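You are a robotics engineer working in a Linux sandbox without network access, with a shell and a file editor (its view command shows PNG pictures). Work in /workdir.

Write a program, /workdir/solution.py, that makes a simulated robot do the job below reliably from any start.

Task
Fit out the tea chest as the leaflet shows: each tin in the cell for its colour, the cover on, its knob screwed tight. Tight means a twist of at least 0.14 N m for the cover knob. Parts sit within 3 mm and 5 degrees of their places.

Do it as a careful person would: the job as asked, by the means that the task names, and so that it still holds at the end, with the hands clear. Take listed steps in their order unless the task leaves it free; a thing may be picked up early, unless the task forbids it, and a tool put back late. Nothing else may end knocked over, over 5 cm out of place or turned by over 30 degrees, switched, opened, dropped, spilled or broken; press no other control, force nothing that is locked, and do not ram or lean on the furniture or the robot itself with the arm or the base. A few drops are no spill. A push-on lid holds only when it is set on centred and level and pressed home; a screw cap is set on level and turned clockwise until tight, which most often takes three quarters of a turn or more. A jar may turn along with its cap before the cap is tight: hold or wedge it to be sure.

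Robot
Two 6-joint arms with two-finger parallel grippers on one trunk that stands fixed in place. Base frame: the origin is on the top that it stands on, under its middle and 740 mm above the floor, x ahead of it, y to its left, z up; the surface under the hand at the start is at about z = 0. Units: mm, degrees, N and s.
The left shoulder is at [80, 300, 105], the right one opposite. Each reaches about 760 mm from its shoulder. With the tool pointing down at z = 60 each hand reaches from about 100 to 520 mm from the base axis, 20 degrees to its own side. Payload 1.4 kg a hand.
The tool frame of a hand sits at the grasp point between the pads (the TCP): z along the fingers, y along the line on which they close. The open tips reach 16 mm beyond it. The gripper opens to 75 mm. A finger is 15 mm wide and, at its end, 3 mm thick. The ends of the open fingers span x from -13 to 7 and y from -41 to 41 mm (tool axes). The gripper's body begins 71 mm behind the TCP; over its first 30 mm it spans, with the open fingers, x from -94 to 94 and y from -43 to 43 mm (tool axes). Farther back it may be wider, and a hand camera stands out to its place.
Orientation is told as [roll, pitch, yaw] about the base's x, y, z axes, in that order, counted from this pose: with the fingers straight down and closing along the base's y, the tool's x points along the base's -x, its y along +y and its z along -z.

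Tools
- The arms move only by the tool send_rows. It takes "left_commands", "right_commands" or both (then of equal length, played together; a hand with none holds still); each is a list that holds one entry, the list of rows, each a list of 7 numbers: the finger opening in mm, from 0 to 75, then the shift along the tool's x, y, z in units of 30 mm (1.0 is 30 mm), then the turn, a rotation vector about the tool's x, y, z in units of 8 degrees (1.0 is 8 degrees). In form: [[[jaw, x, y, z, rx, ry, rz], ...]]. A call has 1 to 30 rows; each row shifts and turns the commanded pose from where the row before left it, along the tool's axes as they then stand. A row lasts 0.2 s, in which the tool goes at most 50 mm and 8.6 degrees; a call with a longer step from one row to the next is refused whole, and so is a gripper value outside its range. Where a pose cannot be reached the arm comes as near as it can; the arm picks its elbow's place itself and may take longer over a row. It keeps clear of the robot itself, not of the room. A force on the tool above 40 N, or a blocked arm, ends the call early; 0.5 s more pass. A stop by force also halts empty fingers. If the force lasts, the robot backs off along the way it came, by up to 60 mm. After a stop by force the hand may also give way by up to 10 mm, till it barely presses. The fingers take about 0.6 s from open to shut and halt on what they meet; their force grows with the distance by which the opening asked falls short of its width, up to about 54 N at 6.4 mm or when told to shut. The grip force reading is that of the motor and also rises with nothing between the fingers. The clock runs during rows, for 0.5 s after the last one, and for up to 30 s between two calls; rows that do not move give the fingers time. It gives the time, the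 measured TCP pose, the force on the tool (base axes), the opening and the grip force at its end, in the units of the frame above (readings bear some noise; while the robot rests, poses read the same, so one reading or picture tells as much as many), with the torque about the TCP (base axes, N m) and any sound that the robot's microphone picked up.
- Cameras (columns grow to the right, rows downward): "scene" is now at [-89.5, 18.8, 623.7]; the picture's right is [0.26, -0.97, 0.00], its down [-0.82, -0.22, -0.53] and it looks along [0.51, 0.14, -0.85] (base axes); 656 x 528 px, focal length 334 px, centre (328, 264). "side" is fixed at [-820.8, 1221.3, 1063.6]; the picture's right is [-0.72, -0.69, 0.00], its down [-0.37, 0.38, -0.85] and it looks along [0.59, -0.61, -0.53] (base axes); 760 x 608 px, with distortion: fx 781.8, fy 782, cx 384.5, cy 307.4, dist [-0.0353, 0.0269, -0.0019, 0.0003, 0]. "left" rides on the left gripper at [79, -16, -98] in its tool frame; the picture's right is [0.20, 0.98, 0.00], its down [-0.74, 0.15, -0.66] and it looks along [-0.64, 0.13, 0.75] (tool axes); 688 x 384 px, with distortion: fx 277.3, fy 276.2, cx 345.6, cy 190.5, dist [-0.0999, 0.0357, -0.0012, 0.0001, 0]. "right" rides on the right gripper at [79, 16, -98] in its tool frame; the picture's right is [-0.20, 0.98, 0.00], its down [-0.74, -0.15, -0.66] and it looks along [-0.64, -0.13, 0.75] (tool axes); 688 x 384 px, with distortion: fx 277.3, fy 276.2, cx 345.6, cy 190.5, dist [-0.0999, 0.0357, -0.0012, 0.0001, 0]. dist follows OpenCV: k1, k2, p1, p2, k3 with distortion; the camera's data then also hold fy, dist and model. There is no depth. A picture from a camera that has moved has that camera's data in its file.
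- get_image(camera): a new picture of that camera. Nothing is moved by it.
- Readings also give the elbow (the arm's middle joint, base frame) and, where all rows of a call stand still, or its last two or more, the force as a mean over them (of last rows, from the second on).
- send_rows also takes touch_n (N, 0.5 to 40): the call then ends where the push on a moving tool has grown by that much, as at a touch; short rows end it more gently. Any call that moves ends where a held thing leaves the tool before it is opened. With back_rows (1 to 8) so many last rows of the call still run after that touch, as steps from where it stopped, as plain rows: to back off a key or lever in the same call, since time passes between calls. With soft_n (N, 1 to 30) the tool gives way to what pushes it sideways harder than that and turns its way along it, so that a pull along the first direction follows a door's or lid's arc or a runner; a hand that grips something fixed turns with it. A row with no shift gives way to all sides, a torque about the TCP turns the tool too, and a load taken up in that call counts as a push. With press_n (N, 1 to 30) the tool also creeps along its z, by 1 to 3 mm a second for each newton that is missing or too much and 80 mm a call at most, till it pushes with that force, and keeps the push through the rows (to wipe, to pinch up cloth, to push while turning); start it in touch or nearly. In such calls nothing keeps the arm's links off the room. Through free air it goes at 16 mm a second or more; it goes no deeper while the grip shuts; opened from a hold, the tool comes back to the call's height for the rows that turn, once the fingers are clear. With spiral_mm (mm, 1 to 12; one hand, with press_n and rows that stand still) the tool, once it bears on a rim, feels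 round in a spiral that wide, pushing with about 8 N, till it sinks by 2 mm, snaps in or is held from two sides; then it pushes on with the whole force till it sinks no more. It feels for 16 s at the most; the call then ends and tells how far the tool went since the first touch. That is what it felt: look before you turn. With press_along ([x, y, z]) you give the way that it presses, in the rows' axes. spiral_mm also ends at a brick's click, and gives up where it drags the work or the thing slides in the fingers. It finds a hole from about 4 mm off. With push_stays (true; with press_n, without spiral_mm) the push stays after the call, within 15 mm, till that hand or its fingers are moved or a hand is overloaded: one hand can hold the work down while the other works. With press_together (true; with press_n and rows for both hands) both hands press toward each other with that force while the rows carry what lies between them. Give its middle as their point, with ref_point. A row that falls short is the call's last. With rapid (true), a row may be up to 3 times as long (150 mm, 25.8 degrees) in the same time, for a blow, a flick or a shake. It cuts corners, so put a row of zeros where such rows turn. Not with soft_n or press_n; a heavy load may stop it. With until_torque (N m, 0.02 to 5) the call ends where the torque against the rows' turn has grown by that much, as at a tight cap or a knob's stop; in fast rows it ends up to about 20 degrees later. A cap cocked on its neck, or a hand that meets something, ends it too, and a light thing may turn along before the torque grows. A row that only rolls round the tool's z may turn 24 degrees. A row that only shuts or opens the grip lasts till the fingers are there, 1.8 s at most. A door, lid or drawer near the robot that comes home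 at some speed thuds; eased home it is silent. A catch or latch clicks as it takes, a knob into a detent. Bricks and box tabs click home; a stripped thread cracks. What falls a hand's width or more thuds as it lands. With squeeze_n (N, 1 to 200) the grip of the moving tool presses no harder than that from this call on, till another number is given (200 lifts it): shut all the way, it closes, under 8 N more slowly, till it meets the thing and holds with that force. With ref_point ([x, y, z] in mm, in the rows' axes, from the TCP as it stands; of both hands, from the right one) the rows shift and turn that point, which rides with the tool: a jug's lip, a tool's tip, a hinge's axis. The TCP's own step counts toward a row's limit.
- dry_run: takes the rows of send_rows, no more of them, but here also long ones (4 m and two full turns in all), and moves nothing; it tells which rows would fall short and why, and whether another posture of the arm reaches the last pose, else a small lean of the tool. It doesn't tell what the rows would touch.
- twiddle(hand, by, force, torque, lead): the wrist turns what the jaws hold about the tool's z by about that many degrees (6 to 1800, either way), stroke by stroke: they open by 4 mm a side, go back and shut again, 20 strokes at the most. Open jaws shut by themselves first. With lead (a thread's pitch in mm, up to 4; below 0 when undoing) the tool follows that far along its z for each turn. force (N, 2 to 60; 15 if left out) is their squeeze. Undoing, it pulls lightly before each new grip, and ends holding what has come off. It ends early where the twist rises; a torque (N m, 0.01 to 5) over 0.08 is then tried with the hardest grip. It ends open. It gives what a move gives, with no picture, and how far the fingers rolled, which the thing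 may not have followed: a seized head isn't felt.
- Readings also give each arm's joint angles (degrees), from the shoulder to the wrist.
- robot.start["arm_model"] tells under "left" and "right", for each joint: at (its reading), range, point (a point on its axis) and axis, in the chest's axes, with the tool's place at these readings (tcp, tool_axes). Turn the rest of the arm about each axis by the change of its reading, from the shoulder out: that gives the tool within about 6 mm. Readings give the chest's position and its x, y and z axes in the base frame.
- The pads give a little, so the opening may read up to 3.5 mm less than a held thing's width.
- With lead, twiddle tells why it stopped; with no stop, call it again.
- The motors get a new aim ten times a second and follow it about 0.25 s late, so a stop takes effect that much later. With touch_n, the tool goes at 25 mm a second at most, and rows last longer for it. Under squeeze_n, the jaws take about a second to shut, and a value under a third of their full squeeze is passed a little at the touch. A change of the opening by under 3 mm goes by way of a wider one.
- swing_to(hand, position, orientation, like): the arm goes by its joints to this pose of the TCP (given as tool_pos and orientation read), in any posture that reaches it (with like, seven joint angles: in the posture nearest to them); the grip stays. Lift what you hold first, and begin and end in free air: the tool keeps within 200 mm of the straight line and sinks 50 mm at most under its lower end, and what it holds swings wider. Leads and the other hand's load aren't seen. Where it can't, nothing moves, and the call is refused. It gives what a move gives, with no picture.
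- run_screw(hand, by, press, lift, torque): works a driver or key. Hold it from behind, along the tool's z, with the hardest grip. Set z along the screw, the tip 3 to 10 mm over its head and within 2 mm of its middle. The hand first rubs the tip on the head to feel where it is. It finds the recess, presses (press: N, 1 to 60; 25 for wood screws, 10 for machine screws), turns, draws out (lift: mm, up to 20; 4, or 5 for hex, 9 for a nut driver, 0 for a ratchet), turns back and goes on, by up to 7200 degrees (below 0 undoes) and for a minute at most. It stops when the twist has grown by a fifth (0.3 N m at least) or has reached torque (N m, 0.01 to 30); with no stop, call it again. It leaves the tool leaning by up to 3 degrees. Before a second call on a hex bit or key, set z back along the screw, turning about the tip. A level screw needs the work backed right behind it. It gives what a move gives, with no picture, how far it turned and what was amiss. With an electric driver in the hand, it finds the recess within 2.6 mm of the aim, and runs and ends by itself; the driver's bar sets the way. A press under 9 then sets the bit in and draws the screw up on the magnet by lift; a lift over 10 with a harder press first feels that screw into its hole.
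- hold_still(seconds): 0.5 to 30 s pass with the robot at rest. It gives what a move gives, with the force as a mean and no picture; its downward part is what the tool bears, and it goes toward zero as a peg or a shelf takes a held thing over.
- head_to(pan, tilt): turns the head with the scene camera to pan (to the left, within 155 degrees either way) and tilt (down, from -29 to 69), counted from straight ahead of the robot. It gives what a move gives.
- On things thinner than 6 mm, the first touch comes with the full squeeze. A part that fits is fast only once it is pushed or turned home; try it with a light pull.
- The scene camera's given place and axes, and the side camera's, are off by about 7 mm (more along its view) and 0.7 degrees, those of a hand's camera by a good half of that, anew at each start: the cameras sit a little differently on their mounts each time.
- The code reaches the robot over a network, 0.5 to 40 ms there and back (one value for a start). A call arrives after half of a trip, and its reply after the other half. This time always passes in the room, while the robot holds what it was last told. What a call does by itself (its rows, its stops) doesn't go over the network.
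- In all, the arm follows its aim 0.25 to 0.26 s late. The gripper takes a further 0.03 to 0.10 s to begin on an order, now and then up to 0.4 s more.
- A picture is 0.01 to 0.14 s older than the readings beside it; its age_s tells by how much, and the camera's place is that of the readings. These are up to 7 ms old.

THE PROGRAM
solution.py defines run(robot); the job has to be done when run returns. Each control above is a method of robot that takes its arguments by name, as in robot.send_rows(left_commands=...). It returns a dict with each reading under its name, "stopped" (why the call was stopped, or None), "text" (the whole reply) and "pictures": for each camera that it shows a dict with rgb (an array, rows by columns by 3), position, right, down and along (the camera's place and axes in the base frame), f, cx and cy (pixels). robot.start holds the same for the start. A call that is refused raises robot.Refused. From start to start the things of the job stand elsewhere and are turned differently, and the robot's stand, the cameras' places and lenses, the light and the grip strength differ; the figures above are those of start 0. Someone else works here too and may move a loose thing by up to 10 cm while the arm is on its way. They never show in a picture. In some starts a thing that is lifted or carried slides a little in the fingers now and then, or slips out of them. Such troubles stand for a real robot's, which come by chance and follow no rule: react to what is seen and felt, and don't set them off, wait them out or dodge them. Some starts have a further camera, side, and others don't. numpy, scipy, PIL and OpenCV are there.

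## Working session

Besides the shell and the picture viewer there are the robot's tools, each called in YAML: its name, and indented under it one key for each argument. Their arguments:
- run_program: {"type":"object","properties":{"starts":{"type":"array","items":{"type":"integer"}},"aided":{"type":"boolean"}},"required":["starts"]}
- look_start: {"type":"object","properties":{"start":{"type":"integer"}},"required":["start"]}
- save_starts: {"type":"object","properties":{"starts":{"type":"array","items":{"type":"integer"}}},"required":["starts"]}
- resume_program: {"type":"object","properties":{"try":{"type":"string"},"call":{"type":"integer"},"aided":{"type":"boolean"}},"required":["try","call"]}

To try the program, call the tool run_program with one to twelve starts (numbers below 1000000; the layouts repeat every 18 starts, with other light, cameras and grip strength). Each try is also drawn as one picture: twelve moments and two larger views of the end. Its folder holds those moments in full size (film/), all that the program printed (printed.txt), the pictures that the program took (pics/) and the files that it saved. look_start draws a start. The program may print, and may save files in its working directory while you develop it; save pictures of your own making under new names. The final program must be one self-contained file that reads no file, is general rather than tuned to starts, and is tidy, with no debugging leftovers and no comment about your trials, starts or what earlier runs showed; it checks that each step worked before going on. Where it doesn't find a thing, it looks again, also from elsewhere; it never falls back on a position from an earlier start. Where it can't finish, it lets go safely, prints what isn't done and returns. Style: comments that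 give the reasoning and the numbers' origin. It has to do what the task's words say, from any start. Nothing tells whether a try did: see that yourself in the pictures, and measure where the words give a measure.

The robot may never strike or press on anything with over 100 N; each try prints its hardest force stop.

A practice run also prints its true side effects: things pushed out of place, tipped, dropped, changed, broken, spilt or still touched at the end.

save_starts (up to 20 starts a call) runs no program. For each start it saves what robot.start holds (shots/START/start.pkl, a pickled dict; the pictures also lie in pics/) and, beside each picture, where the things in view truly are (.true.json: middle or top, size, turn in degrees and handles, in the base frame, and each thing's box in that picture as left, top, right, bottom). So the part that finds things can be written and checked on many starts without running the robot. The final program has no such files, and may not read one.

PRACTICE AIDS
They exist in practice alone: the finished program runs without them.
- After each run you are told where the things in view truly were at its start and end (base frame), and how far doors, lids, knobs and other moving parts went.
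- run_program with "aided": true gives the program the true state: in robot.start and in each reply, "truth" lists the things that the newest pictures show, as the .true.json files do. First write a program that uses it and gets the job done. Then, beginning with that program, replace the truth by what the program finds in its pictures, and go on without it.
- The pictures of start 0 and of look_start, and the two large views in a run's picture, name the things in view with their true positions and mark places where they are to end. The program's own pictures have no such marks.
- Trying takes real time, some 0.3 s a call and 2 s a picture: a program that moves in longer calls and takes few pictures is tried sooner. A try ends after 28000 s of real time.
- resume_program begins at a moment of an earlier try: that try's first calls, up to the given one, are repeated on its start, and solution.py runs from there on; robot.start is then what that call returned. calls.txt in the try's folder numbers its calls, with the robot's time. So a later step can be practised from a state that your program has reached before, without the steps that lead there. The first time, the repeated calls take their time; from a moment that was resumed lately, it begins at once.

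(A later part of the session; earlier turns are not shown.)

```bash
cd /workdir && ls && wc -l src/* && cat build.py && cat tmp/e1.py && ls runs | tail -30
```

```text
build.py
ed.py
lg
pics
pv
runs
shots
sm
solution.py
src
start0
tmp
    17 src/00_head.py
   136 src/10_geometry.py
    95 src/20_kinematics.py
   372 src/30_vision.py
   370 src/40_things.py
    51 src/42_hand.py
   140 src/45_dev.py
   375 src/50_arm.py
   303 src/60_bench.py
   258 src/70_handling.py
   332 src/80_job.py
  2449 total
#!/usr/bin/env python3
"""build.py [final | extra.py ...]: joins src/NN_*.py into solution.py. Lines tagged #DEV and src/*_dev.py are left out of 'final'."""
import glob,sys,re
final='final' in sys.argv[1:]
def join(final,extra=()):
    parts=[]
    for f in sorted(glob.glob('/workdir/src/[0-9]*.py'))+list(extra):
        if final and f.endswith('_dev.py'): continue
        t=open(f).read()
        if final: t=''.join(l for l in t.splitlines(True) if '#DEV' not in l)
        parts.append(t.strip('\n')+'\n')
    return '\n\n'.join(parts)
open('/workdir/tmp/lib.py','w').write(join(False))
if 'lib' not in sys.argv[1:]:
    t=join(final,[a for a in sys.argv[1:] if a.endswith('.py')])
    for a in sys.argv[1:]:
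        if a.endswith('.pk'):
            import base64,zlib
            t=t.replace('SAVED = None','SAVED = %r'%base64.b64encode(zlib.compress(open(a,'rb').read())).decode())
    open('/workdir/solution.py','w').write(t)
def run(robot):
    def steps(job):
        try:
            for p in job.parts:
                if p not in job.done:
                    job.fit(p)
        except Setback as e:
            note('NOT DONE', e)
        job.finish()
    drive(robot, steps)
006_start0
006_start4
007_start4
008_start4
009_start4
010_start0
010_start1
010_start2
010_start3
010_start5
010_start8
011_start4
012_start4
013_start4
014_start4
015_start4
016_start4
017_start4
018_start4
019_start4
020_start25
021_start7
022_start7
023_start18
023_start20
023_start21
023_start23
023_start24
023_start26
024_start0
```

```bash
cd /workdir && cat src/00_head.py src/10_geometry.py src/20_kinematics.py
```

```text
"""Fit out the tea chest in the leaflet's order: dividers, tins, cover, knob.

Units are mm, degrees, N and s. A pose is a 4 x 4 matrix in the base frame.
"""
import collections
import contextlib
import copy
import functools
import itertools
import math

import cv2
import numpy as np
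from scipy.ndimage import gaussian_filter1d, maximum_filter1d
from scipy.optimize import least_squares
from scipy.sparse.csgraph import dijkstra
from scipy.spatial import ConvexHull, KDTree
# ---------------------------------------------------------------- geometry

X, Y, Z = np.eye(3)


def spin(vector):
    """The rotation matrix of a rotation vector given in degrees."""
    return cv2.Rodrigues(np.radians(np.asarray(vector, float)))[0]


def spin_of(matrix):
    """The rotation vector of a matrix, in degrees."""
    sine = np.array([matrix[2, 1] - matrix[1, 2], matrix[0, 2] - matrix[2, 0],
                     matrix[1, 0] - matrix[0, 1]]) / 2
    if length(sine) < 1e-3 and np.trace(matrix) > 0:  # OpenCV rounds tiny turns to zero
        return np.degrees(sine)
    return np.degrees(cv2.Rodrigues(np.ascontiguousarray(matrix))[0].ravel())


def length(vector):
    return np.sqrt(np.einsum("...i,...i->...", vector, vector))


def unit(vector):
    vector = np.asarray(vector, float)
    return vector / (length(vector)[..., None] + 1e-12)


def heading(vector):
    return math.degrees(math.atan2(vector[1], vector[0]))


def angle_between(a, b):
    return math.degrees(math.acos(np.clip(unit(a) @ unit(b), -1, 1)))


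def frame(position=(0, 0, 0), axes=None):
    pose = np.eye(4)
    pose[:3, 3] = position
    if axes is not None:
        pose[:3, :3] = axes
    return pose


def inverse(pose):
    return frame(-pose[:3, 3] @ pose[:3, :3], pose[:3, :3].T)


def carry(pose, points):
    """Points given in a pose's own axes, in the axes that the pose is given in."""
    return np.asarray(points, float) @ pose[:3, :3].T + pose[:3, 3]


def nudged(pose, change):
    """A pose after a shift and a turn (six numbers), both in its own axes."""
    return pose @ frame(change[:3], spin(change[3:6]))


def change_between(a, b):
    """The change that nudges pose a into pose b."""
    step = inverse(a) @ b
    return np.r_[step[:3, 3], spin_of(step[:3, :3])]


def raised(pose, height):
    return frame(height * Z) @ pose


def drawn_off(tool, distance):
    """A tool's pose moved upward in the plane of its pads, the way that it leaves a hold."""
    return frame(distance * unit(Z - tool[2, 1] * tool[:3, 1])) @ tool


def circle(count, first=0.0, last=360.0):
    """Unit vectors in the x-y plane, spread evenly over an arc."""
    angles = np.radians(first + (last - first) * (np.arange(count) + 0.5) / count)
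    return np.c_[np.cos(angles), np.sin(angles), np.zeros(count)]


class Solid:
    """A box, or a cylinder along z, given by its middle and its half sizes."""

    def __init__(self, middle, half, is_round=False):
        self.middle = np.array(middle, float)
        self.half = np.array(half, float)
        self.is_round = is_round

    def distance(self, points):
        """How far points are from the surface; negative inside."""
        local = np.abs(points - self.middle)
        if self.is_round:
            over = np.stack([np.hypot(local[..., 0], local[..., 1]) - self.half[0],
                             local[..., 2] - self.half[2]], -1)
        else:
            over = local - self.half
        return length(np.maximum(over, 0)) + np.minimum(over.max(-1), 0)

    def hides(self, eye, points, grow):
        """Whether the solid, grown on all sides, cuts the lines from an eye to points."""
        start, way, half = eye - self.middle, points - eye + 1e-9, self.half + grow
        ends = np.array([(-half - start) / way, (half - start) / way])
        enter, leave = ends.min(0).max(-1), ends.max(0).min(-1)
        if self.is_round:
            square = (way[..., :2] ** 2).sum(-1)
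            nearest = -(way[..., :2] @ start[:2]) / square
            spread = nearest ** 2 - (start[:2] @ start[:2] - half[0] ** 2) / square
            spread = np.sqrt(np.maximum(spread, 0))
            enter, leave = np.maximum(enter, nearest - spread), np.minimum(leave, nearest + spread)
        return np.maximum(enter, 0) < np.minimum(leave, 1)

    def skin(self, gap=20.0):
        """Points on the surface, at most about a gap apart."""
        steps = [np.linspace(-1, 1, int(2 * half / gap) + 2) for half in self.half]
        if self.is_round:
            points = np.vstack([circle(12) + z * Z for z in steps[2]] + [Z, -Z])
        else:
            points = np.array(list(itertools.product(*steps)))
            points = points[np.abs(points).max(1) == 1]
        return self.middle + points * self.half


class Hull:
    """The convex solid around some corners."""

    def __init__(self, corners):
        self.corners = np.array(corners, float)
        self.faces = ConvexHull(self.corners).equations

    def distance(self, points):
        return (points @ self.faces[:, :3].T + self.faces[:, 3]).max(-1)

    def hides(self, eye, points, grow):
        rate = (points - eye) @ self.faces[:, :3].T + 1e-9
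        crossing = (grow - self.faces[:, :3] @ eye - self.faces[:, 3]) / rate
        return (np.where(rate < 0, crossing, 0).max(-1, initial=0)
                < np.where(rate > 0, crossing, 1).min(-1, initial=1))
# ---------------------------------------------------------------- the arm's build
# Link lengths and joint ranges are those of robot.start["arm_model"]. The right arm and
# hand mirror the left ones; side is 1 for left and -1 for right.

LOWEST = np.array([-148.0, -88, 2, -88, 2, -118])
HIGHEST = np.array([173.0, 118, 175, 88, 178, 118])
UPPER_ARM, FOREARM, WRIST = 264.0, np.array([245.0, 0, 60]), 74.0
WRIST_TO_TCP = np.array([44.0, 0, 166.3])  # in the tool's axes
TOOL_AHEAD = np.array([[0, 0, 1.0], [0, 1, 0], [-1, 0, 0]])
TOOL_DOWN = np.diag([-1.0, 1, -1])
REST = np.array([0.0, -40, 105, 75, 90, 0])  # the hand high and drawn in
SWEEP = np.array([7, 7, 6, 4, 3, 2.0])  # about how many mm the hand goes for a degree of each joint
STIFFNESS = np.radians([80, 80, 80, 10, 10, 10])  # of the joints, N m a degree, from force and lag
OPEN, TIP = 75.0, 16.0  # the full opening; how far the tips reach beyond the TCP


def shoulder(side):
    return np.array([60.0, 300.0 * side, 105.0])


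def links(side, joints):
    """A point on each joint's axis, these axes, and the tool's pose."""
    hinges = (-side * Z, Y, Y, Y, side * Z, -side * X)
    reaches = (20 * X, UPPER_ARM * Z, FOREARM, WRIST * X, 0 * X, 0 * X)
    point, axes, points, directions = shoulder(side), np.eye(3), [], []
    for hinge, reach, angle in zip(hinges, reaches, joints - np.array([0, 0, 90, 0, 90, 0])):
        points.append(point)
        directions.append(axes @ hinge)
        axes = axes @ spin(hinge * angle)
        point = point + axes @ reach
    axes = axes @ TOOL_AHEAD
    return np.array(points), np.array(directions), frame(point + axes @ WRIST_TO_TCP, axes)


def tool_pose(side, joints):
    return links(side, joints)[2]


def levers(side, joints, point=None):
    """How far a point on the tool (the TCP if none) goes for one degree of each joint."""
    points, axes, tool = links(side, joints)
    return np.radians(np.cross(axes, (tool[:3, 3] if point is None else point) - points)).T


def joints_for(side, pose):
    """The elbow-up joint angles for a pose, whatever their ranges; None beyond reach."""
    wrist = carry(pose, -WRIST_TO_TCP) - shoulder(side)
    swing = heading(wrist)
    rest = spin(-swing * Z) @ pose[:3, :3] @ TOOL_AHEAD.T  # pitch, then yaw, then roll
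    pitch = (math.atan2(-rest[2, 0], rest[0, 0]) + math.pi / 2) % math.tau - math.pi / 2
    yaw = math.degrees(math.asin(np.clip(rest[1, 0], -1, 1)))
    roll = math.degrees(math.atan2(-rest[1, 2], rest[1, 1]))
    out = math.hypot(*wrist[:2]) - 20 - WRIST * math.cos(pitch)
    up = wrist[2] + WRIST * math.sin(pitch)
    fore = math.hypot(*FOREARM)
    cosine = (out ** 2 + up ** 2 - UPPER_ARM ** 2 - fore ** 2) / (2 * UPPER_ARM * fore)
    if abs(cosine) > 1:
        return None
    bend = math.acos(cosine)
    lift = math.degrees(math.atan2(out, up)
                        - math.atan2(fore * math.sin(bend), UPPER_ARM + fore * cosine))
    elbow = math.degrees(bend + math.atan2(FOREARM[2], FOREARM[0]))
    return np.array([-side * swing, lift, elbow, math.degrees(pitch) - lift - elbow + 90,
                     90 + side * yaw, -side * roll])


def leeway(joints):
    """How many degrees are left to the nearest end of a joint's range."""
    if joints is None:
        return -99.0
    # The elbow is straight at 14 degrees; near that, the arm can't follow a line.
    return min((joints - LOWEST).min(), (HIGHEST - joints).min(), joints[2] - 25)


def load_torques(points, axes, tool, load):
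    """The N m on each joint of a load, given as its middle in the tool's axes and its weight."""
    arms = carry(tool, load[:3]) - points
    return 1e-3 * load[3] * (arms[:, 0] * axes[:, 1] - arms[:, 1] * axes[:, 0])


def weight_torques(points, axes, tool):
    """The N m that the links' weight puts on each joint. The masses are rough guesses for
    an arm of this size: they only shape the sag, whose size is fitted."""
    middles = np.array([points[1], points[1:3].mean(0), points[2:4].mean(0), points[4],
                        points[4] + 20 * tool[:3, 2], points[4] + tool[:3, :3] @ [15, 0, 70]])
    masses = np.triu(np.tile([0.1, 1.4, 1.0, 0.45, 0.35, 0.7], (6, 1)))
    moments = masses @ middles - masses.sum(1)[:, None] * points
    return 9.81e-3 * (moments[:, 0] * axes[:, 1] - moments[:, 1] * axes[:, 0])


def camera_mount(side):
    """The hand camera's stated pose in the tool's axes."""
    axes = np.array([[0.2027 * side, 0.9792, 0], [-0.7387, 0.153 * side, -0.6564],
                     [-0.6428, 0.1329 * side, 0.7544]]).T
    return frame([78.6, -16.3 * side, -98.0], spin(spin_of(axes)))
```

```bash
cd /workdir && cat src/50_arm.py
```

```text
# ---------------------------------------------------------------- one arm


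class Setback(Exception):
    """A step didn't go as planned, perhaps because a thing isn't where it was thought to be."""

    def __init__(self, reason, thing=None):
        super().__init__(reason)
        self.thing = thing


class Missing(Setback):
    def __init__(self, thing):
        super().__init__("the %s isn't where it was expected" % thing.name, thing)


class Calibration:
    """Where the tool and its camera truly are for given joint readings.

    The unknowns, in order: the joints' zeros, the pose of the arm's foot, the pose of the
    camera on the hand, and how far four of the joints sag (degrees per N m). Their sigmas
    follow the robot's description; the usual sag and the gears' play are measured ones.
    """

    USUAL = np.r_[np.zeros(18), 0.05, 0.07, 0.35, 0.85]
    SIGMA = np.r_[[2.2] * 6, 22, 16, 5, 0.8, 0.8, 1.5, 2.5, 2.5, 3.5, [0.3] * 3, 0.04, 0.12, 0.2, 0.3]
    PLAY = np.array([0.15, 0.05, 0.03, 0.05, 0.07, 0.08])

    def __init__(self, side):
        self.side = side
        self.values, self.load = self.USUAL.copy(), np.zeros(4)
        self.sightings = []  # (posture, the chest's pose, that pose as the camera saw it, weight)
        self.fingers = []    # (the hand's pose as its camera saw it, weight)

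    def mount(self):
        return nudged(camera_mount(self.side), self.values[12:18])

    def foot(self):
        stated = frame(shoulder(self.side))
        return nudged(stated, self.values[6:12]) @ inverse(stated)

    def sag(self, joints):
        chain = links(self.side, joints)
        return np.r_[0, self.values[18:], 0] * (weight_torques(*chain) + load_torques(*chain, self.load))

    def tool(self, joints, lean=0.0):
        """lean tells, from -1 to 1, which way each joint last turned."""
        true = joints + self.values[:6] + self.sag(joints) - self.PLAY * lean
        return self.foot() @ tool_pose(self.side, true)

    def joints(self, pose):
        """The readings at which the tool truly has this pose; None beyond reach."""
        true = joints_for(self.side, inverse(self.foot()) @ pose)
        if leeway(true) < -10:
            return None
        return true - self.values[:6] - self.sag(true - self.values[:6])

    @staticmethod
    def weight(spread, floor):
        return np.linalg.cholesky(np.linalg.inv(spread + np.diag(np.square(floor)))).T

    def misses(self):
        mount = self.mount()
        return np.array([weight @ change_between(chest, self.tool(*posture) @ mount @ seen)
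                         for posture, chest, seen, weight in self.sightings])

    def see_fingers(self, view, opening):
        hand, view = Hand(self.side, opening, None), copy.copy(view)
        view.pose, view.screens = np.eye(4), []
        fit = Fit(hand, [view], inverse(camera_mount(self.side)), [4, 4, 4, 0.6, 0.6, 0.6])
        note('fingers', opening, change_between(inverse(camera_mount(self.side)), fit.pose), fit.count, '%.2f' % fit.share, np.sqrt(np.diag(fit.spread)))  #DEV
        if fit.share > 0.5:
            self.fingers.append((fit.pose, self.weight(fit.spread, [0.8, 0.4, 0.8, 0.1, 0.1, 0.1])))

    def solve(self):
        def residuals(values):
            self.values = values
            fingers = [weight @ change_between(np.eye(4), self.mount() @ seen) / len(self.fingers) ** 0.5
                       for seen, weight in self.fingers]
            return np.r_[self.misses().ravel(), np.ravel(fingers), (values - self.USUAL) / self.SIGMA]

        self.values = least_squares(residuals, self.values, x_scale=self.SIGMA, loss="soft_l1",
                                    f_scale=2.5, max_nfev=6).x


class Arm:
    """Moves one arm and knows its state. All poses are true ones.

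    The joints are springs with friction, and the hand gives way by about 5 mm a newton
    sideways and 2 mm a newton upward. So a light push is made by aiming a little beyond
    what is touched, and the readings tell whether the hand got through.
    """

    def __init__(self, robot, name):
        self.robot, self.name = robot, name
        self.side = 1 if name == "left" else -1
        self.calibration = Calibration(self.side)
        self.joints, self.lean = None, np.zeros(6)
        self.load, self.grip = None, None  # what is held, and its pose in the tool's axes
        self.read(robot.start)
        self.aim = self.joints     # what the motors were last told; rows count from there
        self.wanted = self.joints  # the same without the lead that friction needs
        self.sense = np.zeros(6)   # which way each joint is being led, from -1 to 1
        # How far each joint trails its aim, turning up and turning down; learnt on the way.
        self.drag = np.array([[0.3, 0.65, 0.6, 0.35, 0.4, 0.4], [0.3, 0.7, 0.55, 0.35, 0.4, 0.4]])
        self.jaw = OPEN

    def read(self, reply):
        joints = np.delete(reply[self.name + "_joint angles"], 2)  # the third joint is a dummy
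        # The angles come rounded to 0.1 degree; the tool's place, good to 0.1 mm, refines them.
        lever = levers(self.side, joints)
        miss = reply[self.name + "_tool_pos"] - tool_pose(self.side, joints)[:3, 3]
        joints = joints + lever.T @ np.linalg.solve(lever @ lever.T + (0.12 / 0.03) ** 2 * np.eye(3), miss)
        if self.joints is not None:
            moved = np.where(np.abs(joints - self.joints) > 0.11, joints - self.joints, 0)
            self.lean = np.clip(self.lean + moved / Calibration.PLAY, -1, 1)
        self.joints = joints
        self.opening = reply[self.name + "_gripper_width"]
        self.force = np.array(reply.get(self.name + "_mean force", reply[self.name + "_ft_force"]))
        self.moment = np.array(reply[self.name + "_moment"])
        if self.load:
            self.load.pose = self.tool @ self.grip
        self.reply = reply  #DEV

    @property
    def tool(self):
        return self.calibration.tool(self.joints, self.lean)

    @property
    def is_empty(self):
        """Whether the fingers have shut on nothing. The thinnest part reads 3 mm."""
        return self.opening < 1.5

    @property
    def pace(self):
        """The speed for long ways, in mm/s."""
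        return 110 if self.load else 220

    def view(self):
        picture = self.robot.get_image(camera=self.name)["pictures"][self.name]
        view = View(picture, self.tool @ self.calibration.mount())
        view.screens = [Hand(self.side, self.opening, self.tool)]
        keep(self, view, picture)  #DEV
        return view

    def reach(self, pose):
        joints = self.calibration.joints(pose)
        if leeway(joints) < 0:
            raise Setback("a pose is beyond the %s arm's reach" % self.name)
        return joints

    def play(self, aims, **how):
        """Sends joint aims as rows, split where a step is more than a row may take."""
        steps = []
        for aim in aims:
            last = steps[-1] if steps else self.aim
            change = change_between(tool_pose(self.side, last), tool_pose(self.side, aim))
            count = 1 + int(max(length(change[:3]) / 48, length(change[3:]) / 8.4))
            steps += list(np.linspace(last, aim, count + 1)[1:])
        for first in range(0, len(steps), 30):
            part = steps[first:first + 30]
            poses = [tool_pose(self.side, aim) for aim in (self.aim, *part)]
            rows = [[float(self.jaw), *(change_between(a, b) / [30, 30, 30, 8, 8, 8]).tolist()]
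                    for a, b in zip(poses, poses[1:])]
            reply = self.robot.send_rows(**{self.name + "_commands": [rows]}, **how)
            self.read(reply)
            self.aim = part[-1]
            heard(self)  #DEV
            if reply["stopped"] or "short by" in reply["text"]:
                self.aim = self.wanted = self.joints  # rows now count from where the arm stands
                if "left the tool" in reply["text"]:
                    self.check_load(gone=True)
                raise Setback("the %s arm %s" % (self.name, reply["stopped"] or "fell short"))
            self.check_load(gone=self.is_empty)

    def check_load(self, gone):
        load = self.load
        if load and gone:
            self.bear(None)
            raise Missing(load)

    def droop(self, posture):
        """By how much the load pulls the joints off their aims."""
        return load_torques(*links(self.side, posture), self.calibration.load) / STIFFNESS

    def bear(self, load, grip=None):
        self.load, self.grip = load, grip
        self.calibration.load = np.r_[carry(grip, load.solids[0].middle), load.WEIGHT] if load else np.zeros(4)

    def follow(self, postures):
        """Goes through postures, one a row, leading each joint by as much as it trails."""
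        aims = []
        for posture in postures:
            self.sense = np.clip(self.sense + (posture - self.wanted) / 0.1, -1, 1)
            self.wanted = posture
            lead = self.sense * np.where(self.sense > 0, *self.drag)
            aims.append(np.clip(posture + lead - self.droop(posture), LOWEST, HIGHEST))
        self.play(aims)

    def move(self, postures, speed):
        """Moves through free air, straight in joint space, at a speed in mm/s."""
        corners = np.array([self.joints, *postures])
        fine = np.vstack([np.linspace(a, b, 4, endpoint=False) for a, b in zip(corners, corners[1:])]
                         + [corners[-1]])
        poses = [tool_pose(self.side, joints) for joints in fine]
        steps = np.array([change_between(a, b) for a, b in zip(poses, poses[1:])])
        # A row lasts 0.2 s and may turn by 8.6 degrees. The first and last go at half pace.
        rows = np.maximum(length(steps[:, :3]) / (0.2 * speed), length(steps[:, 3:]) / min(7.5, speed / 12))
        clock = np.r_[0, np.cumsum(rows + 1e-9)]
        pace = np.ones(math.ceil(clock[-1] + min(1.0, clock[-1] / 2)))
        pace[[0, -1]] = 0.5
        times = np.cumsum(pace) / pace.sum() * clock[-1]
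        self.wanted = self.joints
        self.follow(np.array([np.interp(times, clock, column) for column in fine.T]).T)
        if length(tool_pose(self.side, self.joints)[:3, 3] - poses[-1][:3, 3]) > 14:
            self.relax()
            raise Setback("something holds the %s arm back" % self.name)
        turned = (np.abs(self.sense) == 1) & (np.abs(corners[-1] - corners[0]) > 0.12)
        trail = np.clip((self.aim + self.droop(self.joints) - self.joints) * self.sense, -0.3, 1.3)
        for drag, sense in zip(self.drag, (1, -1)):
            drag += 0.4 * (trail - drag) * (turned & (self.sense == sense))

    def line(self, start, end, count):
        change = change_between(start, end)
        return [self.reach(nudged(start, change * (k + 1) / count)) for k in range(count)]

    def glide(self, pose, speed=60):
        """Moves the tool along a straight line through free air."""
        start = self.tool
        self.move(self.line(start, pose, 1 + int(length(pose[:3, 3] - start[:3, 3]) / 12)), speed)

    def push(self, poses, rows):
        """Aims through poses, in so many rows each, whatever holds the hand back."""
        poses = [self.calibration.tool(self.wanted), *poses]
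        self.follow([joints for a, b in zip(poses, poses[1:]) for joints in self.line(a, b, rows)])

    def settle(self, pose, point, slack, speed=60):
        """Brings a point (in the tool's axes) to within a slack of where a pose has it,
        seen from above. Shoulder and elbow only move in jumps, so the last trims are left
        to the first joint and the wrist."""
        self.glide(pose, speed)
        for _ in range(8):
            tool = self.tool
            miss = carry(pose, point) - carry(tool, point)
            turn = spin_of(pose[:3, :3] @ tool[:3, :3].T)
            if abs(miss[2]) > 1.5 * slack + 0.5 or length(miss) > 5:
                self.glide(pose)
            elif length(miss[:2]) > slack or abs(turn[2]) > 0.4 * slack:
                axes = links(self.side, self.joints)[1]
                at = carry(tool_pose(self.side, self.joints), point)
                effect = np.vstack([levers(self.side, self.joints, at)[:2], 2 * axes[:, 2]]) * [1, 0, 0, 1, 0, 1]
                trim = np.linalg.solve(effect.T @ effect + 0.1 * np.eye(6), effect.T @ np.r_[miss[:2], 2 * turn[2]])
                self.move([self.joints + trim], speed)
            else:
                break
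        note('settled', _, miss, turn)  #DEV
        if length(carry(pose, point) - carry(self.tool, point)) > slack + 4:
            self.relax()
            raise Setback("the %s arm doesn't come to its aim" % self.name)

    def relax(self):
        self.wanted, self.sense = self.joints, np.zeros(6)
        self.play([(self.aim + self.joints) / 2, self.joints])

    def set_jaw(self, opening, **how):
        self.jaw = opening
        self.play([self.aim] * 2, **how)

    def body(self, joints=None, margin=0.0):
        """The arm as things, to hide others or to stand in their way. The first two are its foot."""
        joints = self.joints if joints is None else joints
        points = carry(self.calibration.foot(), links(self.side, joints + self.calibration.values[:6])[0])
        spans = [(points[0] * [1, 1, 0], points[0] + 40 * Z, 52)]
        for a, b, radius in ((1, 2, 50), (2, 3, 50), (3, 4, 48)):
            over = 35 * unit(points[b] - points[a])
            spans.append((points[a] - over, points[b] + over, radius))
        pieces = [Thing("arm's plate", frame(spans[0][0]), [Solid((0, 0, 0), (38, 102, 4))]),
                  *[rod("arm", *span) for span in spans],
                  Hand(self.side, self.opening, self.calibration.tool(joints))]
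        for piece in pieces:
            piece.margin = margin
        return pieces

    def clearances(self, postures, obstacles, opening=None, cargo=None):
        """For each posture, the least distance from the arm, its hand and a cargo (points in
        the tool's axes) to the obstacles."""
        return self.gaps(postures, obstacles, opening, cargo).min(0)

    def gaps(self, postures, obstacles, opening=None, cargo=None):
        skin = hand_shape(self.side, round(self.opening if opening is None else opening))[1]
        if cargo is not None:
            skin = np.vstack([skin, cargo])
        foot, points = self.calibration.foot(), []
        for posture in postures:
            axles, _, tool = links(self.side, posture + self.calibration.values[:6] + self.calibration.sag(posture))
            points.append(np.vstack([np.linspace(axles[1], axles[2], 7)[3:6],
                                     np.linspace(axles[2], axles[3], 7), axles[4], carry(tool, skin)]))
        points, radii = carry(foot, np.array(points)), np.r_[[48.0] * 11, np.zeros(len(skin))]
        return np.array([(thing.distance(points) - radii).min(1) for thing in obstacles])

    def own_gap(self, posture, opening=OPEN):
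        """How far the hand is from where the robot would halt it for coming too near to its
        own upper arm or foot. The sizes are fitted to dry_run's verdicts, to within 5 mm."""
        axles, _, tool = links(self.side, posture)
        skin = hand_shape(self.side, round(opening))[1]
        points, along = carry(tool, skin), unit(axles[2] - axles[1])
        beside = points - axles[1] - np.outer(np.maximum((points - axles[1]) @ along, 0), along)
        return min((length(beside) - np.where(skin[:, 0] > 60, 39.5, 48.5)).min(),  # camera, else
                   Solid(axles[0] * [1, 1, 0], (38, 101, 60)).distance(points).min())

    def lifted(self, joints, height):
        """A posture with the hand higher. Pointing straight down, the tool can't rise far,
        so it leans outward, and goes in or out, by as much as it must."""
        tool = self.calibration.tool(joints)
        pivot = carry(tool, self.grip[:3, 3] if self.load else TIP * Z)
        outward = unit((pivot - shoulder(self.side)) * [1, 1, 0])
        for slope, lean in itertools.product((0, -0.3, 0.3, -0.8, 0.8), range(0, 45, 4)):
            moved = frame(pivot + height * (Z + slope * outward), spin(lean * np.cross(outward, Z)))
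            higher = self.calibration.joints(moved @ frame(-pivot) @ tool)
            if leeway(higher) > 2 and self.own_gap(higher) > min(10, self.own_gap(joints) + 1):
                return higher
        return joints

    def route(self, goal, obstacles):
        """The shortest way to a posture that keeps 22 mm from each obstacle, or, near its
        ends, nearly as much as these have. None if there is no such way."""
        ends, opening = np.array([self.joints, goal]), max(self.opening, self.jaw)
        cargo = carry(self.grip, self.load.skin()) if self.load else None

        def tips_and_gaps(postures):
            own = [2.5 * self.own_gap(posture, opening) for posture in postures]  # 9 mm will do
            return (np.array([tool_pose(self.side, posture)[:3, 3] for posture in postures]),
                    np.vstack([self.gaps(postures, obstacles, opening, cargo), own]).T)

        def are_free(postures):
            tips, gaps = tips_and_gaps(postures)
            away = np.maximum(length((tips - end_tips[:, None]) * [1, 1, 0.2]) - 20, 0)
            needed = np.minimum(end_gaps, 0.7 * end_gaps)[:, None] - 2 + 0.3 * away[..., None]
            return (gaps >= needed.min(0, initial=22)).all(1)

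        end_tips, end_gaps = tips_and_gaps(ends)
        stops = np.array([self.lifted(end, height) for end in ends for height in (30, 60, 100, 170)]
                         + [np.r_[end[0], REST[1:5], roll] for end in ends for roll in (end[5], 0)])
        dice = np.random.default_rng(0)
        for scattered in (0, 80):  # more stops, strewn about the plain ones, if these don't do
            more = dice.choice(stops, scattered) + dice.normal(size=(scattered, 6)) * 60 / SWEEP
            stops = np.array([stop for stop in (*stops, *more) if leeway(stop) > 0])
            way = shortest_way(np.vstack([ends, stops[are_free(stops)]]), are_free)
            if way:
                return way
        return None


def shortest_way(postures, are_free):
    """From the first posture to the second, by way of others. A leg is only tested once it
    lies on the shortest way that is left."""
    spans = (postures - postures[:, None]) * SWEEP
    costs = length(spans) + 30

    @functools.cache
    def is_free(a, b):
        return are_free(np.linspace(postures[a], postures[b], 2 + int(np.abs(spans[a, b]).max() / 20))).all()

    for _ in range(150):
        totals, following = dijkstra(costs, indices=1, return_predecessors=True)
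        if np.isinf(totals[0]):
            break
        way = [0]
        while way[-1] != 1:
            way.append(following[way[-1]])
        blocked = next((leg for leg in zip(way, way[1:]) if not is_free(*leg)), None)
        if not blocked:
            return list(postures[way[1:]])
        costs[blocked] = costs[blocked[::-1]] = np.inf
    return None
```

```bash
cd /workdir && cat src/60_bench.py
```

```text
# ---------------------------------------------------------------- the workplace


class Bench:
    """What is known of the workplace, and how the arms get about and look around in it."""

    def __init__(self, robot):
        self.robot, self.dice = robot, np.random.default_rng(1)
        self.arms = [Arm(robot, "left"), Arm(robot, "right")]
        self.chest, self.cover, self.knob = Chest(), Cover("cover"), Knob("knob")
        self.dividers = [Divider(slot) for slot in range(4)]
        self.tins = [Tin(tea) for tea in TEAS]
        self.parts = [*self.dividers, *self.tins, self.cover, self.knob]  # in the leaflet's order
        head = np.array(robot.start["pictures"]["scene"]["position"])
        self.mast = [rod("mast", 0 * Z, 75 * Z, 48), rod("mast", 60 * Z, head - [45, 0, 110], 26),
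                     rod("mast", head - [45, 0, 130], head + [-20, 0, 60], 50)]
        self.worktop = Thing("worktop", frame(), [Solid((0, 0, -50), (2000, 2000, 50))])
        self.fixtures = [self.worktop, *self.mast]
        self.board = self.leaflet = self.spots = None
        self.racks, self.views, self.done = [], [], []
        self.mishaps = []   # (arm, posture) where the present step went wrong; these are shunned
        self.attempt = None  # the same for what is being tried now
        self.origin = None  # the tool's pose where the part in hand was taken
        self.fumbles = 0    # how many setbacks there have been since
        # While something hasn't been found, it may be anywhere, and as high as the cover's stud.
        self.unseen = [Thing("unseen", frame(), [Solid((0, 0, 0), (2000, 2000, 100))])]
        self.ceiling = True

    def place_fixtures(self):
        """The board lies under the chest, the leaflet leans behind it, and walls stand
        behind and to the right of the worktop."""
        kit = frame(self.chest.place * [1, 1, 0], self.chest.pose[:3, :3])
        self.board = Thing("board", kit, [Solid((25, 0, 0), (160, 430, BOARD_TOP))])
        self.leaflet = Thing("leaflet", nudged(kit, [196, 0, 0, 0, 30, 0]), [Solid((20, 0, 160), (20, 190, 160))])
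        walls = Thing("walls", kit, [Solid((0, -720, 0), (2000, 100, 2000)), Solid((490, 0, 0), (100, 2000, 2000))])
        self.fixtures += [self.board, self.leaflet, walls]
        self.spots = self.grounded(carry(kit, np.mgrid[-410:340:4, -570:580:4, 0:1].reshape(3, -1).T))
        for thing in (self.leaflet, self.mast[0], *[arm.body()[1] for arm in self.arms]):
            self.spots = self.spots[thing.distance(self.spots + 10 * Z) > 0]

    def grounded(self, points):
        """The points of the worktop or the board that lie under some points."""
        flat = points * [1.0, 1, 0]
        return flat + BOARD_TOP * Z * (self.board.distance(flat) < 0)[..., None]

    def things(self, *left_out):
        return [thing for thing in (self.chest, *self.parts, *self.racks)
                if thing.pose is not None and thing not in left_out]

    def other(self, arm):
        return self.arms[arm is self.arms[0]]

    def obstacles(self, arm, *left_out):
        """All that may be in an arm's way, but for the other arm, which can give way."""
        feet = [piece for one in self.arms for piece in one.body()[:2]]
        return self.things(arm.load, *left_out) + self.fixtures + self.unseen * self.ceiling + feet

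    # ------------------------------------------------------------ getting about

    def travel(self, arm, joints):
        """Takes an arm to a posture. The other one first steps aside if it must."""
        other = self.other(arm)
        asides = [REST + [swing, 0, 0, 0, 0, 0] for swing in (0, -25, -50, -80)]
        asides = [other.joints, *itertools.compress(asides, other.clearances(asides, self.fixtures) > 20)]
        for aside in sorted(asides, key=lambda one: -min(arm.clearances([joints], other.body(one)[2:])[0], 80)):
            way = arm.route(joints, self.obstacles(arm) + other.body(aside, 20))
            if way and aside is not other.joints:
                retreat = other.route(aside, self.obstacles(other) + arm.body(margin=20))
                if not retreat:
                    continue
                other.move(retreat, other.pace)
            if way:
                return arm.move(way, arm.pace)
        raise Setback("there is no free way for the %s arm" % arm.name)

    def rest(self, arm):
        if np.abs(arm.joints - REST)[1:].max() > 3:
            self.travel(arm, REST)

    def vantages(self, arm, target, distances, count):
        """Free postures, chosen at random, from which the hand's camera sees a point just
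        past the fingertips."""
        dice, mount, found = self.dice, arm.calibration.mount(), []
        outward = heading(target - shoulder(arm.side))
        for _ in range(count):
            axes = (spin(outward * Z) @ spin([dice.uniform(-40, 40), dice.uniform(-50, 5), 0])
                    @ spin(dice.uniform(-115, 115) * Z) @ TOOL_DOWN)
            sight = axes @ mount[:3, :3] @ unit([dice.uniform(-0.3, 0.3), -0.3, 1])
            eye = target - sight * dice.uniform(*distances)
            if sight[2] < -0.6:
                joints = arm.calibration.joints(frame(eye - axes @ mount[:3, 3], axes))
                if leeway(joints) > 6 and arm.own_gap(joints) > 15:
                    found.append(joints)
        if not found:
            return np.empty((0, 6))
        cargo = carry(arm.grip, arm.load.skin()) if arm.load else None
        return np.array(found)[arm.clearances(found, self.obstacles(arm), cargo=cargo) > 40]

    # ------------------------------------------------------------ looking

    def hand_view(self, arm):
        arm.play([arm.aim])  # lets the joints come to rest
        view = arm.view()
        view.screens += [*self.other(arm).body(), *arm.body()[:2], *self.mast, self.leaflet]
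        return view

    def scene_views(self):
        for pan in (0, 40, -40):
            self.robot.head_to(pan=pan, tilt=58)
            self.robot.hold_still(seconds=0.5)  # a picture is older than its camera's pose
            picture = self.robot.get_image(camera="scene")["pictures"]["scene"]
            view = View(picture)
            view.screens = [*self.arms[0].body(), *self.arms[1].body(), *self.mast[:2]]
            keep(None, view, picture)  #DEV
            yield view

    def close_views(self, target, arm=None, distances=(200, 340), count=3):
        """Hand views of a point from postures far apart, the nearest unhindered one first."""
        arms = [arm] if arm else sorted(self.arms, key=lambda one: length(target - shoulder(one.side)))
        for arm in arms:
            postures = self.vantages(arm, target, distances, 250)
            if len(postures):
                break
        else:
            return
        mount = arm.calibration.mount()
        around = target + 22 * circle(6)
        screens = [thing for thing in self.things() if thing.distance(target) > 5] + self.mast
        hidden = np.array([np.any([thing.hides((arm.calibration.tool(joints) @ mount)[:3, 3], around, 0)
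                                   | np.zeros(6, bool) for thing in screens], 0).sum() for joints in postures])
        cost = 40 * hidden + np.abs(postures - arm.joints).max(1)
        for _ in range(count):
            joints = postures[cost.argmin()]
            cost = cost + 200 * np.exp(-length(postures - joints) / 60)
            yield from self.tour(arm, [joints])

    def sweep(self, arm, count=4):
        """Takes hand views of the parts of the worktop that have been seen least."""
        points = self.spots[::97] + 30 * Z
        postures = np.vstack([self.vantages(arm, target, (260, 400), 60)
                              for target in self.dice.choice(points, 60)])
        trial, mount, gains = self.hand_view(arm), arm.calibration.mount(), []
        seen = sum(view.sharpness(points) for view in (trial, *self.views))
        for joints in postures:
            trial.pose = arm.calibration.tool(joints) @ mount
            gains.append(trial.sharpness(points))
        chosen = []
        for _ in range(count):
            best = np.exp(-(seen + gains) / 1.5).sum(1).argmin()
            seen = seen + gains[best]
            gains[best] = 0 * seen
            chosen.append(postures[best])
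        self.views += self.tour(arm, chosen)

    def tour(self, arm, postures):
        """Hand views from some postures, always going on to the nearest one."""
        while postures:
            postures.sort(key=lambda joints: -np.abs(joints - arm.joints).max())
            with contextlib.suppress(Setback):  # one view fewer does no harm
                self.travel(arm, postures.pop())
                yield self.hand_view(arm)

    def perches(self, others, near):
        """Places near a point for the middle of something that rests on or against others."""
        places = near * [1, 1, 0] + np.mgrid[-200:200:6, -200:200:6, 18:140:6].reshape(3, -1).T
        others = [other for other in others if other.distance(near * [1, 1, 0]) < 240]
        room = np.min([other.distance(places) for other in (*others, self.leaflet)], 0)
        return places[(room > 12) & (room < 40)]

    def spot(self, part, near, radius):
        """Searches the views for a part, within a radius of a point. Gives merit and pose."""
        others = self.things(part)
        searches = [(part.rests(), self.spots), (part.upsets(), self.spots)]
        if part.leanings() and part.last_seen is not None:
            searches.append((part.leanings(), self.perches(others, part.last_seen)))
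        merit, pose = 0, None
        for handicap, (rests, places) in zip((0, 0, 0.05), searches):
            places = places[length((places - near)[:, :2]) < radius]
            if rests and len(places) and merit < part.SURE:
                for guess in guesses_for(part, self.views, rests, places, others):
                    verdict, fitted = borne_out(part, self.views, guess, others)
                    if verdict - handicap > merit:
                        merit, pose = verdict - handicap, fitted
        for view in self.views:
            view.matches.clear()  # they take much memory
        note('spot', part.name, '%.2f' % merit, None if pose is None else (pose[:3, 3], pose[:3, 2]))  #DEV
        return merit, pose

    def pin_down(self, part):
        """Searches all views for a part. A doubtful find is looked at from close by."""
        for _ in range(2):
            merit, pose = self.spot(part, 0 * Z, np.inf)
            if merit < 0.15:
                break
            if merit < 0.68:
                self.views += self.close_views(carry(pose, part.probes.mean(0)), count=2)
                merit, pose = self.spot(part, pose[:3, 3], 70)
            if merit > part.ENOUGH:
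                part.pose = pose
                break
        return part.pose is not None

    def find(self, parts):
        """Looks from more and more places until all the parts are found."""
        for _ in range(3):
            for arm in self.arms:
                with contextlib.suppress(Setback):
                    self.rest(arm)
            self.views += self.scene_views()
            # The plainest colours come last, when all else that looks like them is known.
            parts = [part for part in sorted(parts, key=lambda one: (one is self.knob, one.colour[0] is None))
                     if not self.pin_down(part)]
            if not parts:
                break
            for arm in self.arms:
                self.sweep(arm)

    def find_again(self, part):
        """Looks for a part that has been moved or has fallen: first around its last place."""
        if part.pose is not None:
            part.last_seen, part.pose = self.grounded(part.place), None
        self.views, self.ceiling = [], True
        for arm in self.arms:
            if not arm.load:
                arm.jaw = OPEN  # the fingers then hide least
        if part.last_seen is not None:
            self.views += self.close_views(part.last_seen + 30 * Z, distances=(260, 400))
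        if not (self.views and self.pin_down(part)):
            self.find([part])
        self.views, self.ceiling = [], part.pose is None
        if part.pose is None:
            raise Missing(part)

    def find_chest(self):
        places = np.mgrid[150:560:5, -500:500:5, BOARD_TOP:BOARD_TOP + 1].reshape(3, -1).T
        for swing in (0, 25):  # the second time with the hands elsewhere
            for arm in self.arms:
                arm.move([arm.lifted(arm.joints, 60), REST + [swing, 0, 0, 0, 0, 0]], 220)
            for view in self.scene_views():
                for guess in guesses_for(self.chest, [view], self.chest.rests(), places):
                    fit = Fit(self.chest, [view], guess, [5, 5, 8, 1, 1, 3])
                    note('chest', fit.pose[:3, 3], fit.merit, fit.exposed)  #DEV
                    if fit.merit > 0.4 and fit.exposed > 0.5:
                        # Its height is known, and tells how far along the line of sight it is.
                        middle = view.on_level(view.project(carry(fit.pose, 20 * Z)), BOARD_TOP + 20)[0]
                        self.chest.pose = frame(middle - 20 * Z, spin(heading(fit.pose[:3, 0]) * Z))
                        return self.place_fixtures()
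        raise Setback("the tea chest is nowhere to be seen")

    # ------------------------------------------------------------ calibrating

    def sight_chest(self, arm, view):
        """Notes how a view shows the chest, for the arm's calibration."""
        known, guess = len(arm.calibration.sightings), self.chest.pose
        if known < 3:  # the error may still be more than from dot to dot
            places = self.spots[length(self.spots - self.chest.place) < 90]
            guess = (guesses_for(self.chest, [view], self.chest.rests(), places) + [guess])[0]
        fit = Fit(self.chest, [view], guess, np.array([12, 12, 10, 2.5, 2.5, 3]) / (1 + known / 4))
        fit = Fit(self.chest, [view], fit.pose, [3, 3, 3, 1, 1, 1])
        note('sight', arm.name, change_between(self.chest.pose, fit.pose), fit.count, '%.2f' % fit.share)  #DEV
        if fit.count < 90 or fit.share < 0.7:
            return False
        weight = Calibration.weight(fit.spread, [0.3] * 3 + [0.06] * 3)
        arm.calibration.sightings.append(
            ((arm.joints, arm.lean), self.chest.pose, inverse(view.pose) @ fit.pose, weight))
        return True

    def calibrate(self, arm):
        """Looks at the chest from postures as unlike each other as can be, and fits the
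        arm's errors to what it sees of the chest and of its own fingers."""
        self.rest(self.other(arm))
        postures = self.vantages(arm, self.chest.place + 20 * Z, (220, 350), 900)
        # The first view, made with all errors still in, is the one nearest to the rest posture.
        chosen = [postures[length(postures - REST).argmin()]]
        while len(chosen) < 10:
            apart = np.min([length((postures - one) / postures.std(0)) for one in chosen], 0)
            chosen.append(postures[apart.argmax()])
        views = []
        for view in self.tour(arm, chosen):
            views.append((view, arm.joints, arm.lean))
            if self.sight_chest(arm, view):
                arm.calibration.see_fingers(view, arm.opening)
                arm.calibration.solve()
        for view, *posture in views:
            view.screens[0].pose = arm.calibration.tool(*posture)
            view.pose = view.screens[0].pose @ arm.calibration.mount()
            self.views.append(view)
        misses = arm.calibration.misses()
        note('calibrated', arm.name, arm.calibration.values, 'misses', np.sqrt((misses ** 2).mean(1)))  #DEV

    def survey(self):
        self.find_chest()
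        for arm in self.arms[::-1]:
            self.calibrate(arm)
        # All places count from the chest as the scene camera saw it, a few cm off at worst.
        # The arms' feet show by how much, and the mast stands between them.
        for piece in self.mast:
            piece.pose[:2, 3] += np.mean([arm.calibration.values[6:8] for arm in self.arms], 0)
        for arm in self.arms:
            self.sweep(arm)
            self.rest(arm)
        self.find(self.parts)
        self.views, self.ceiling = [], False
```

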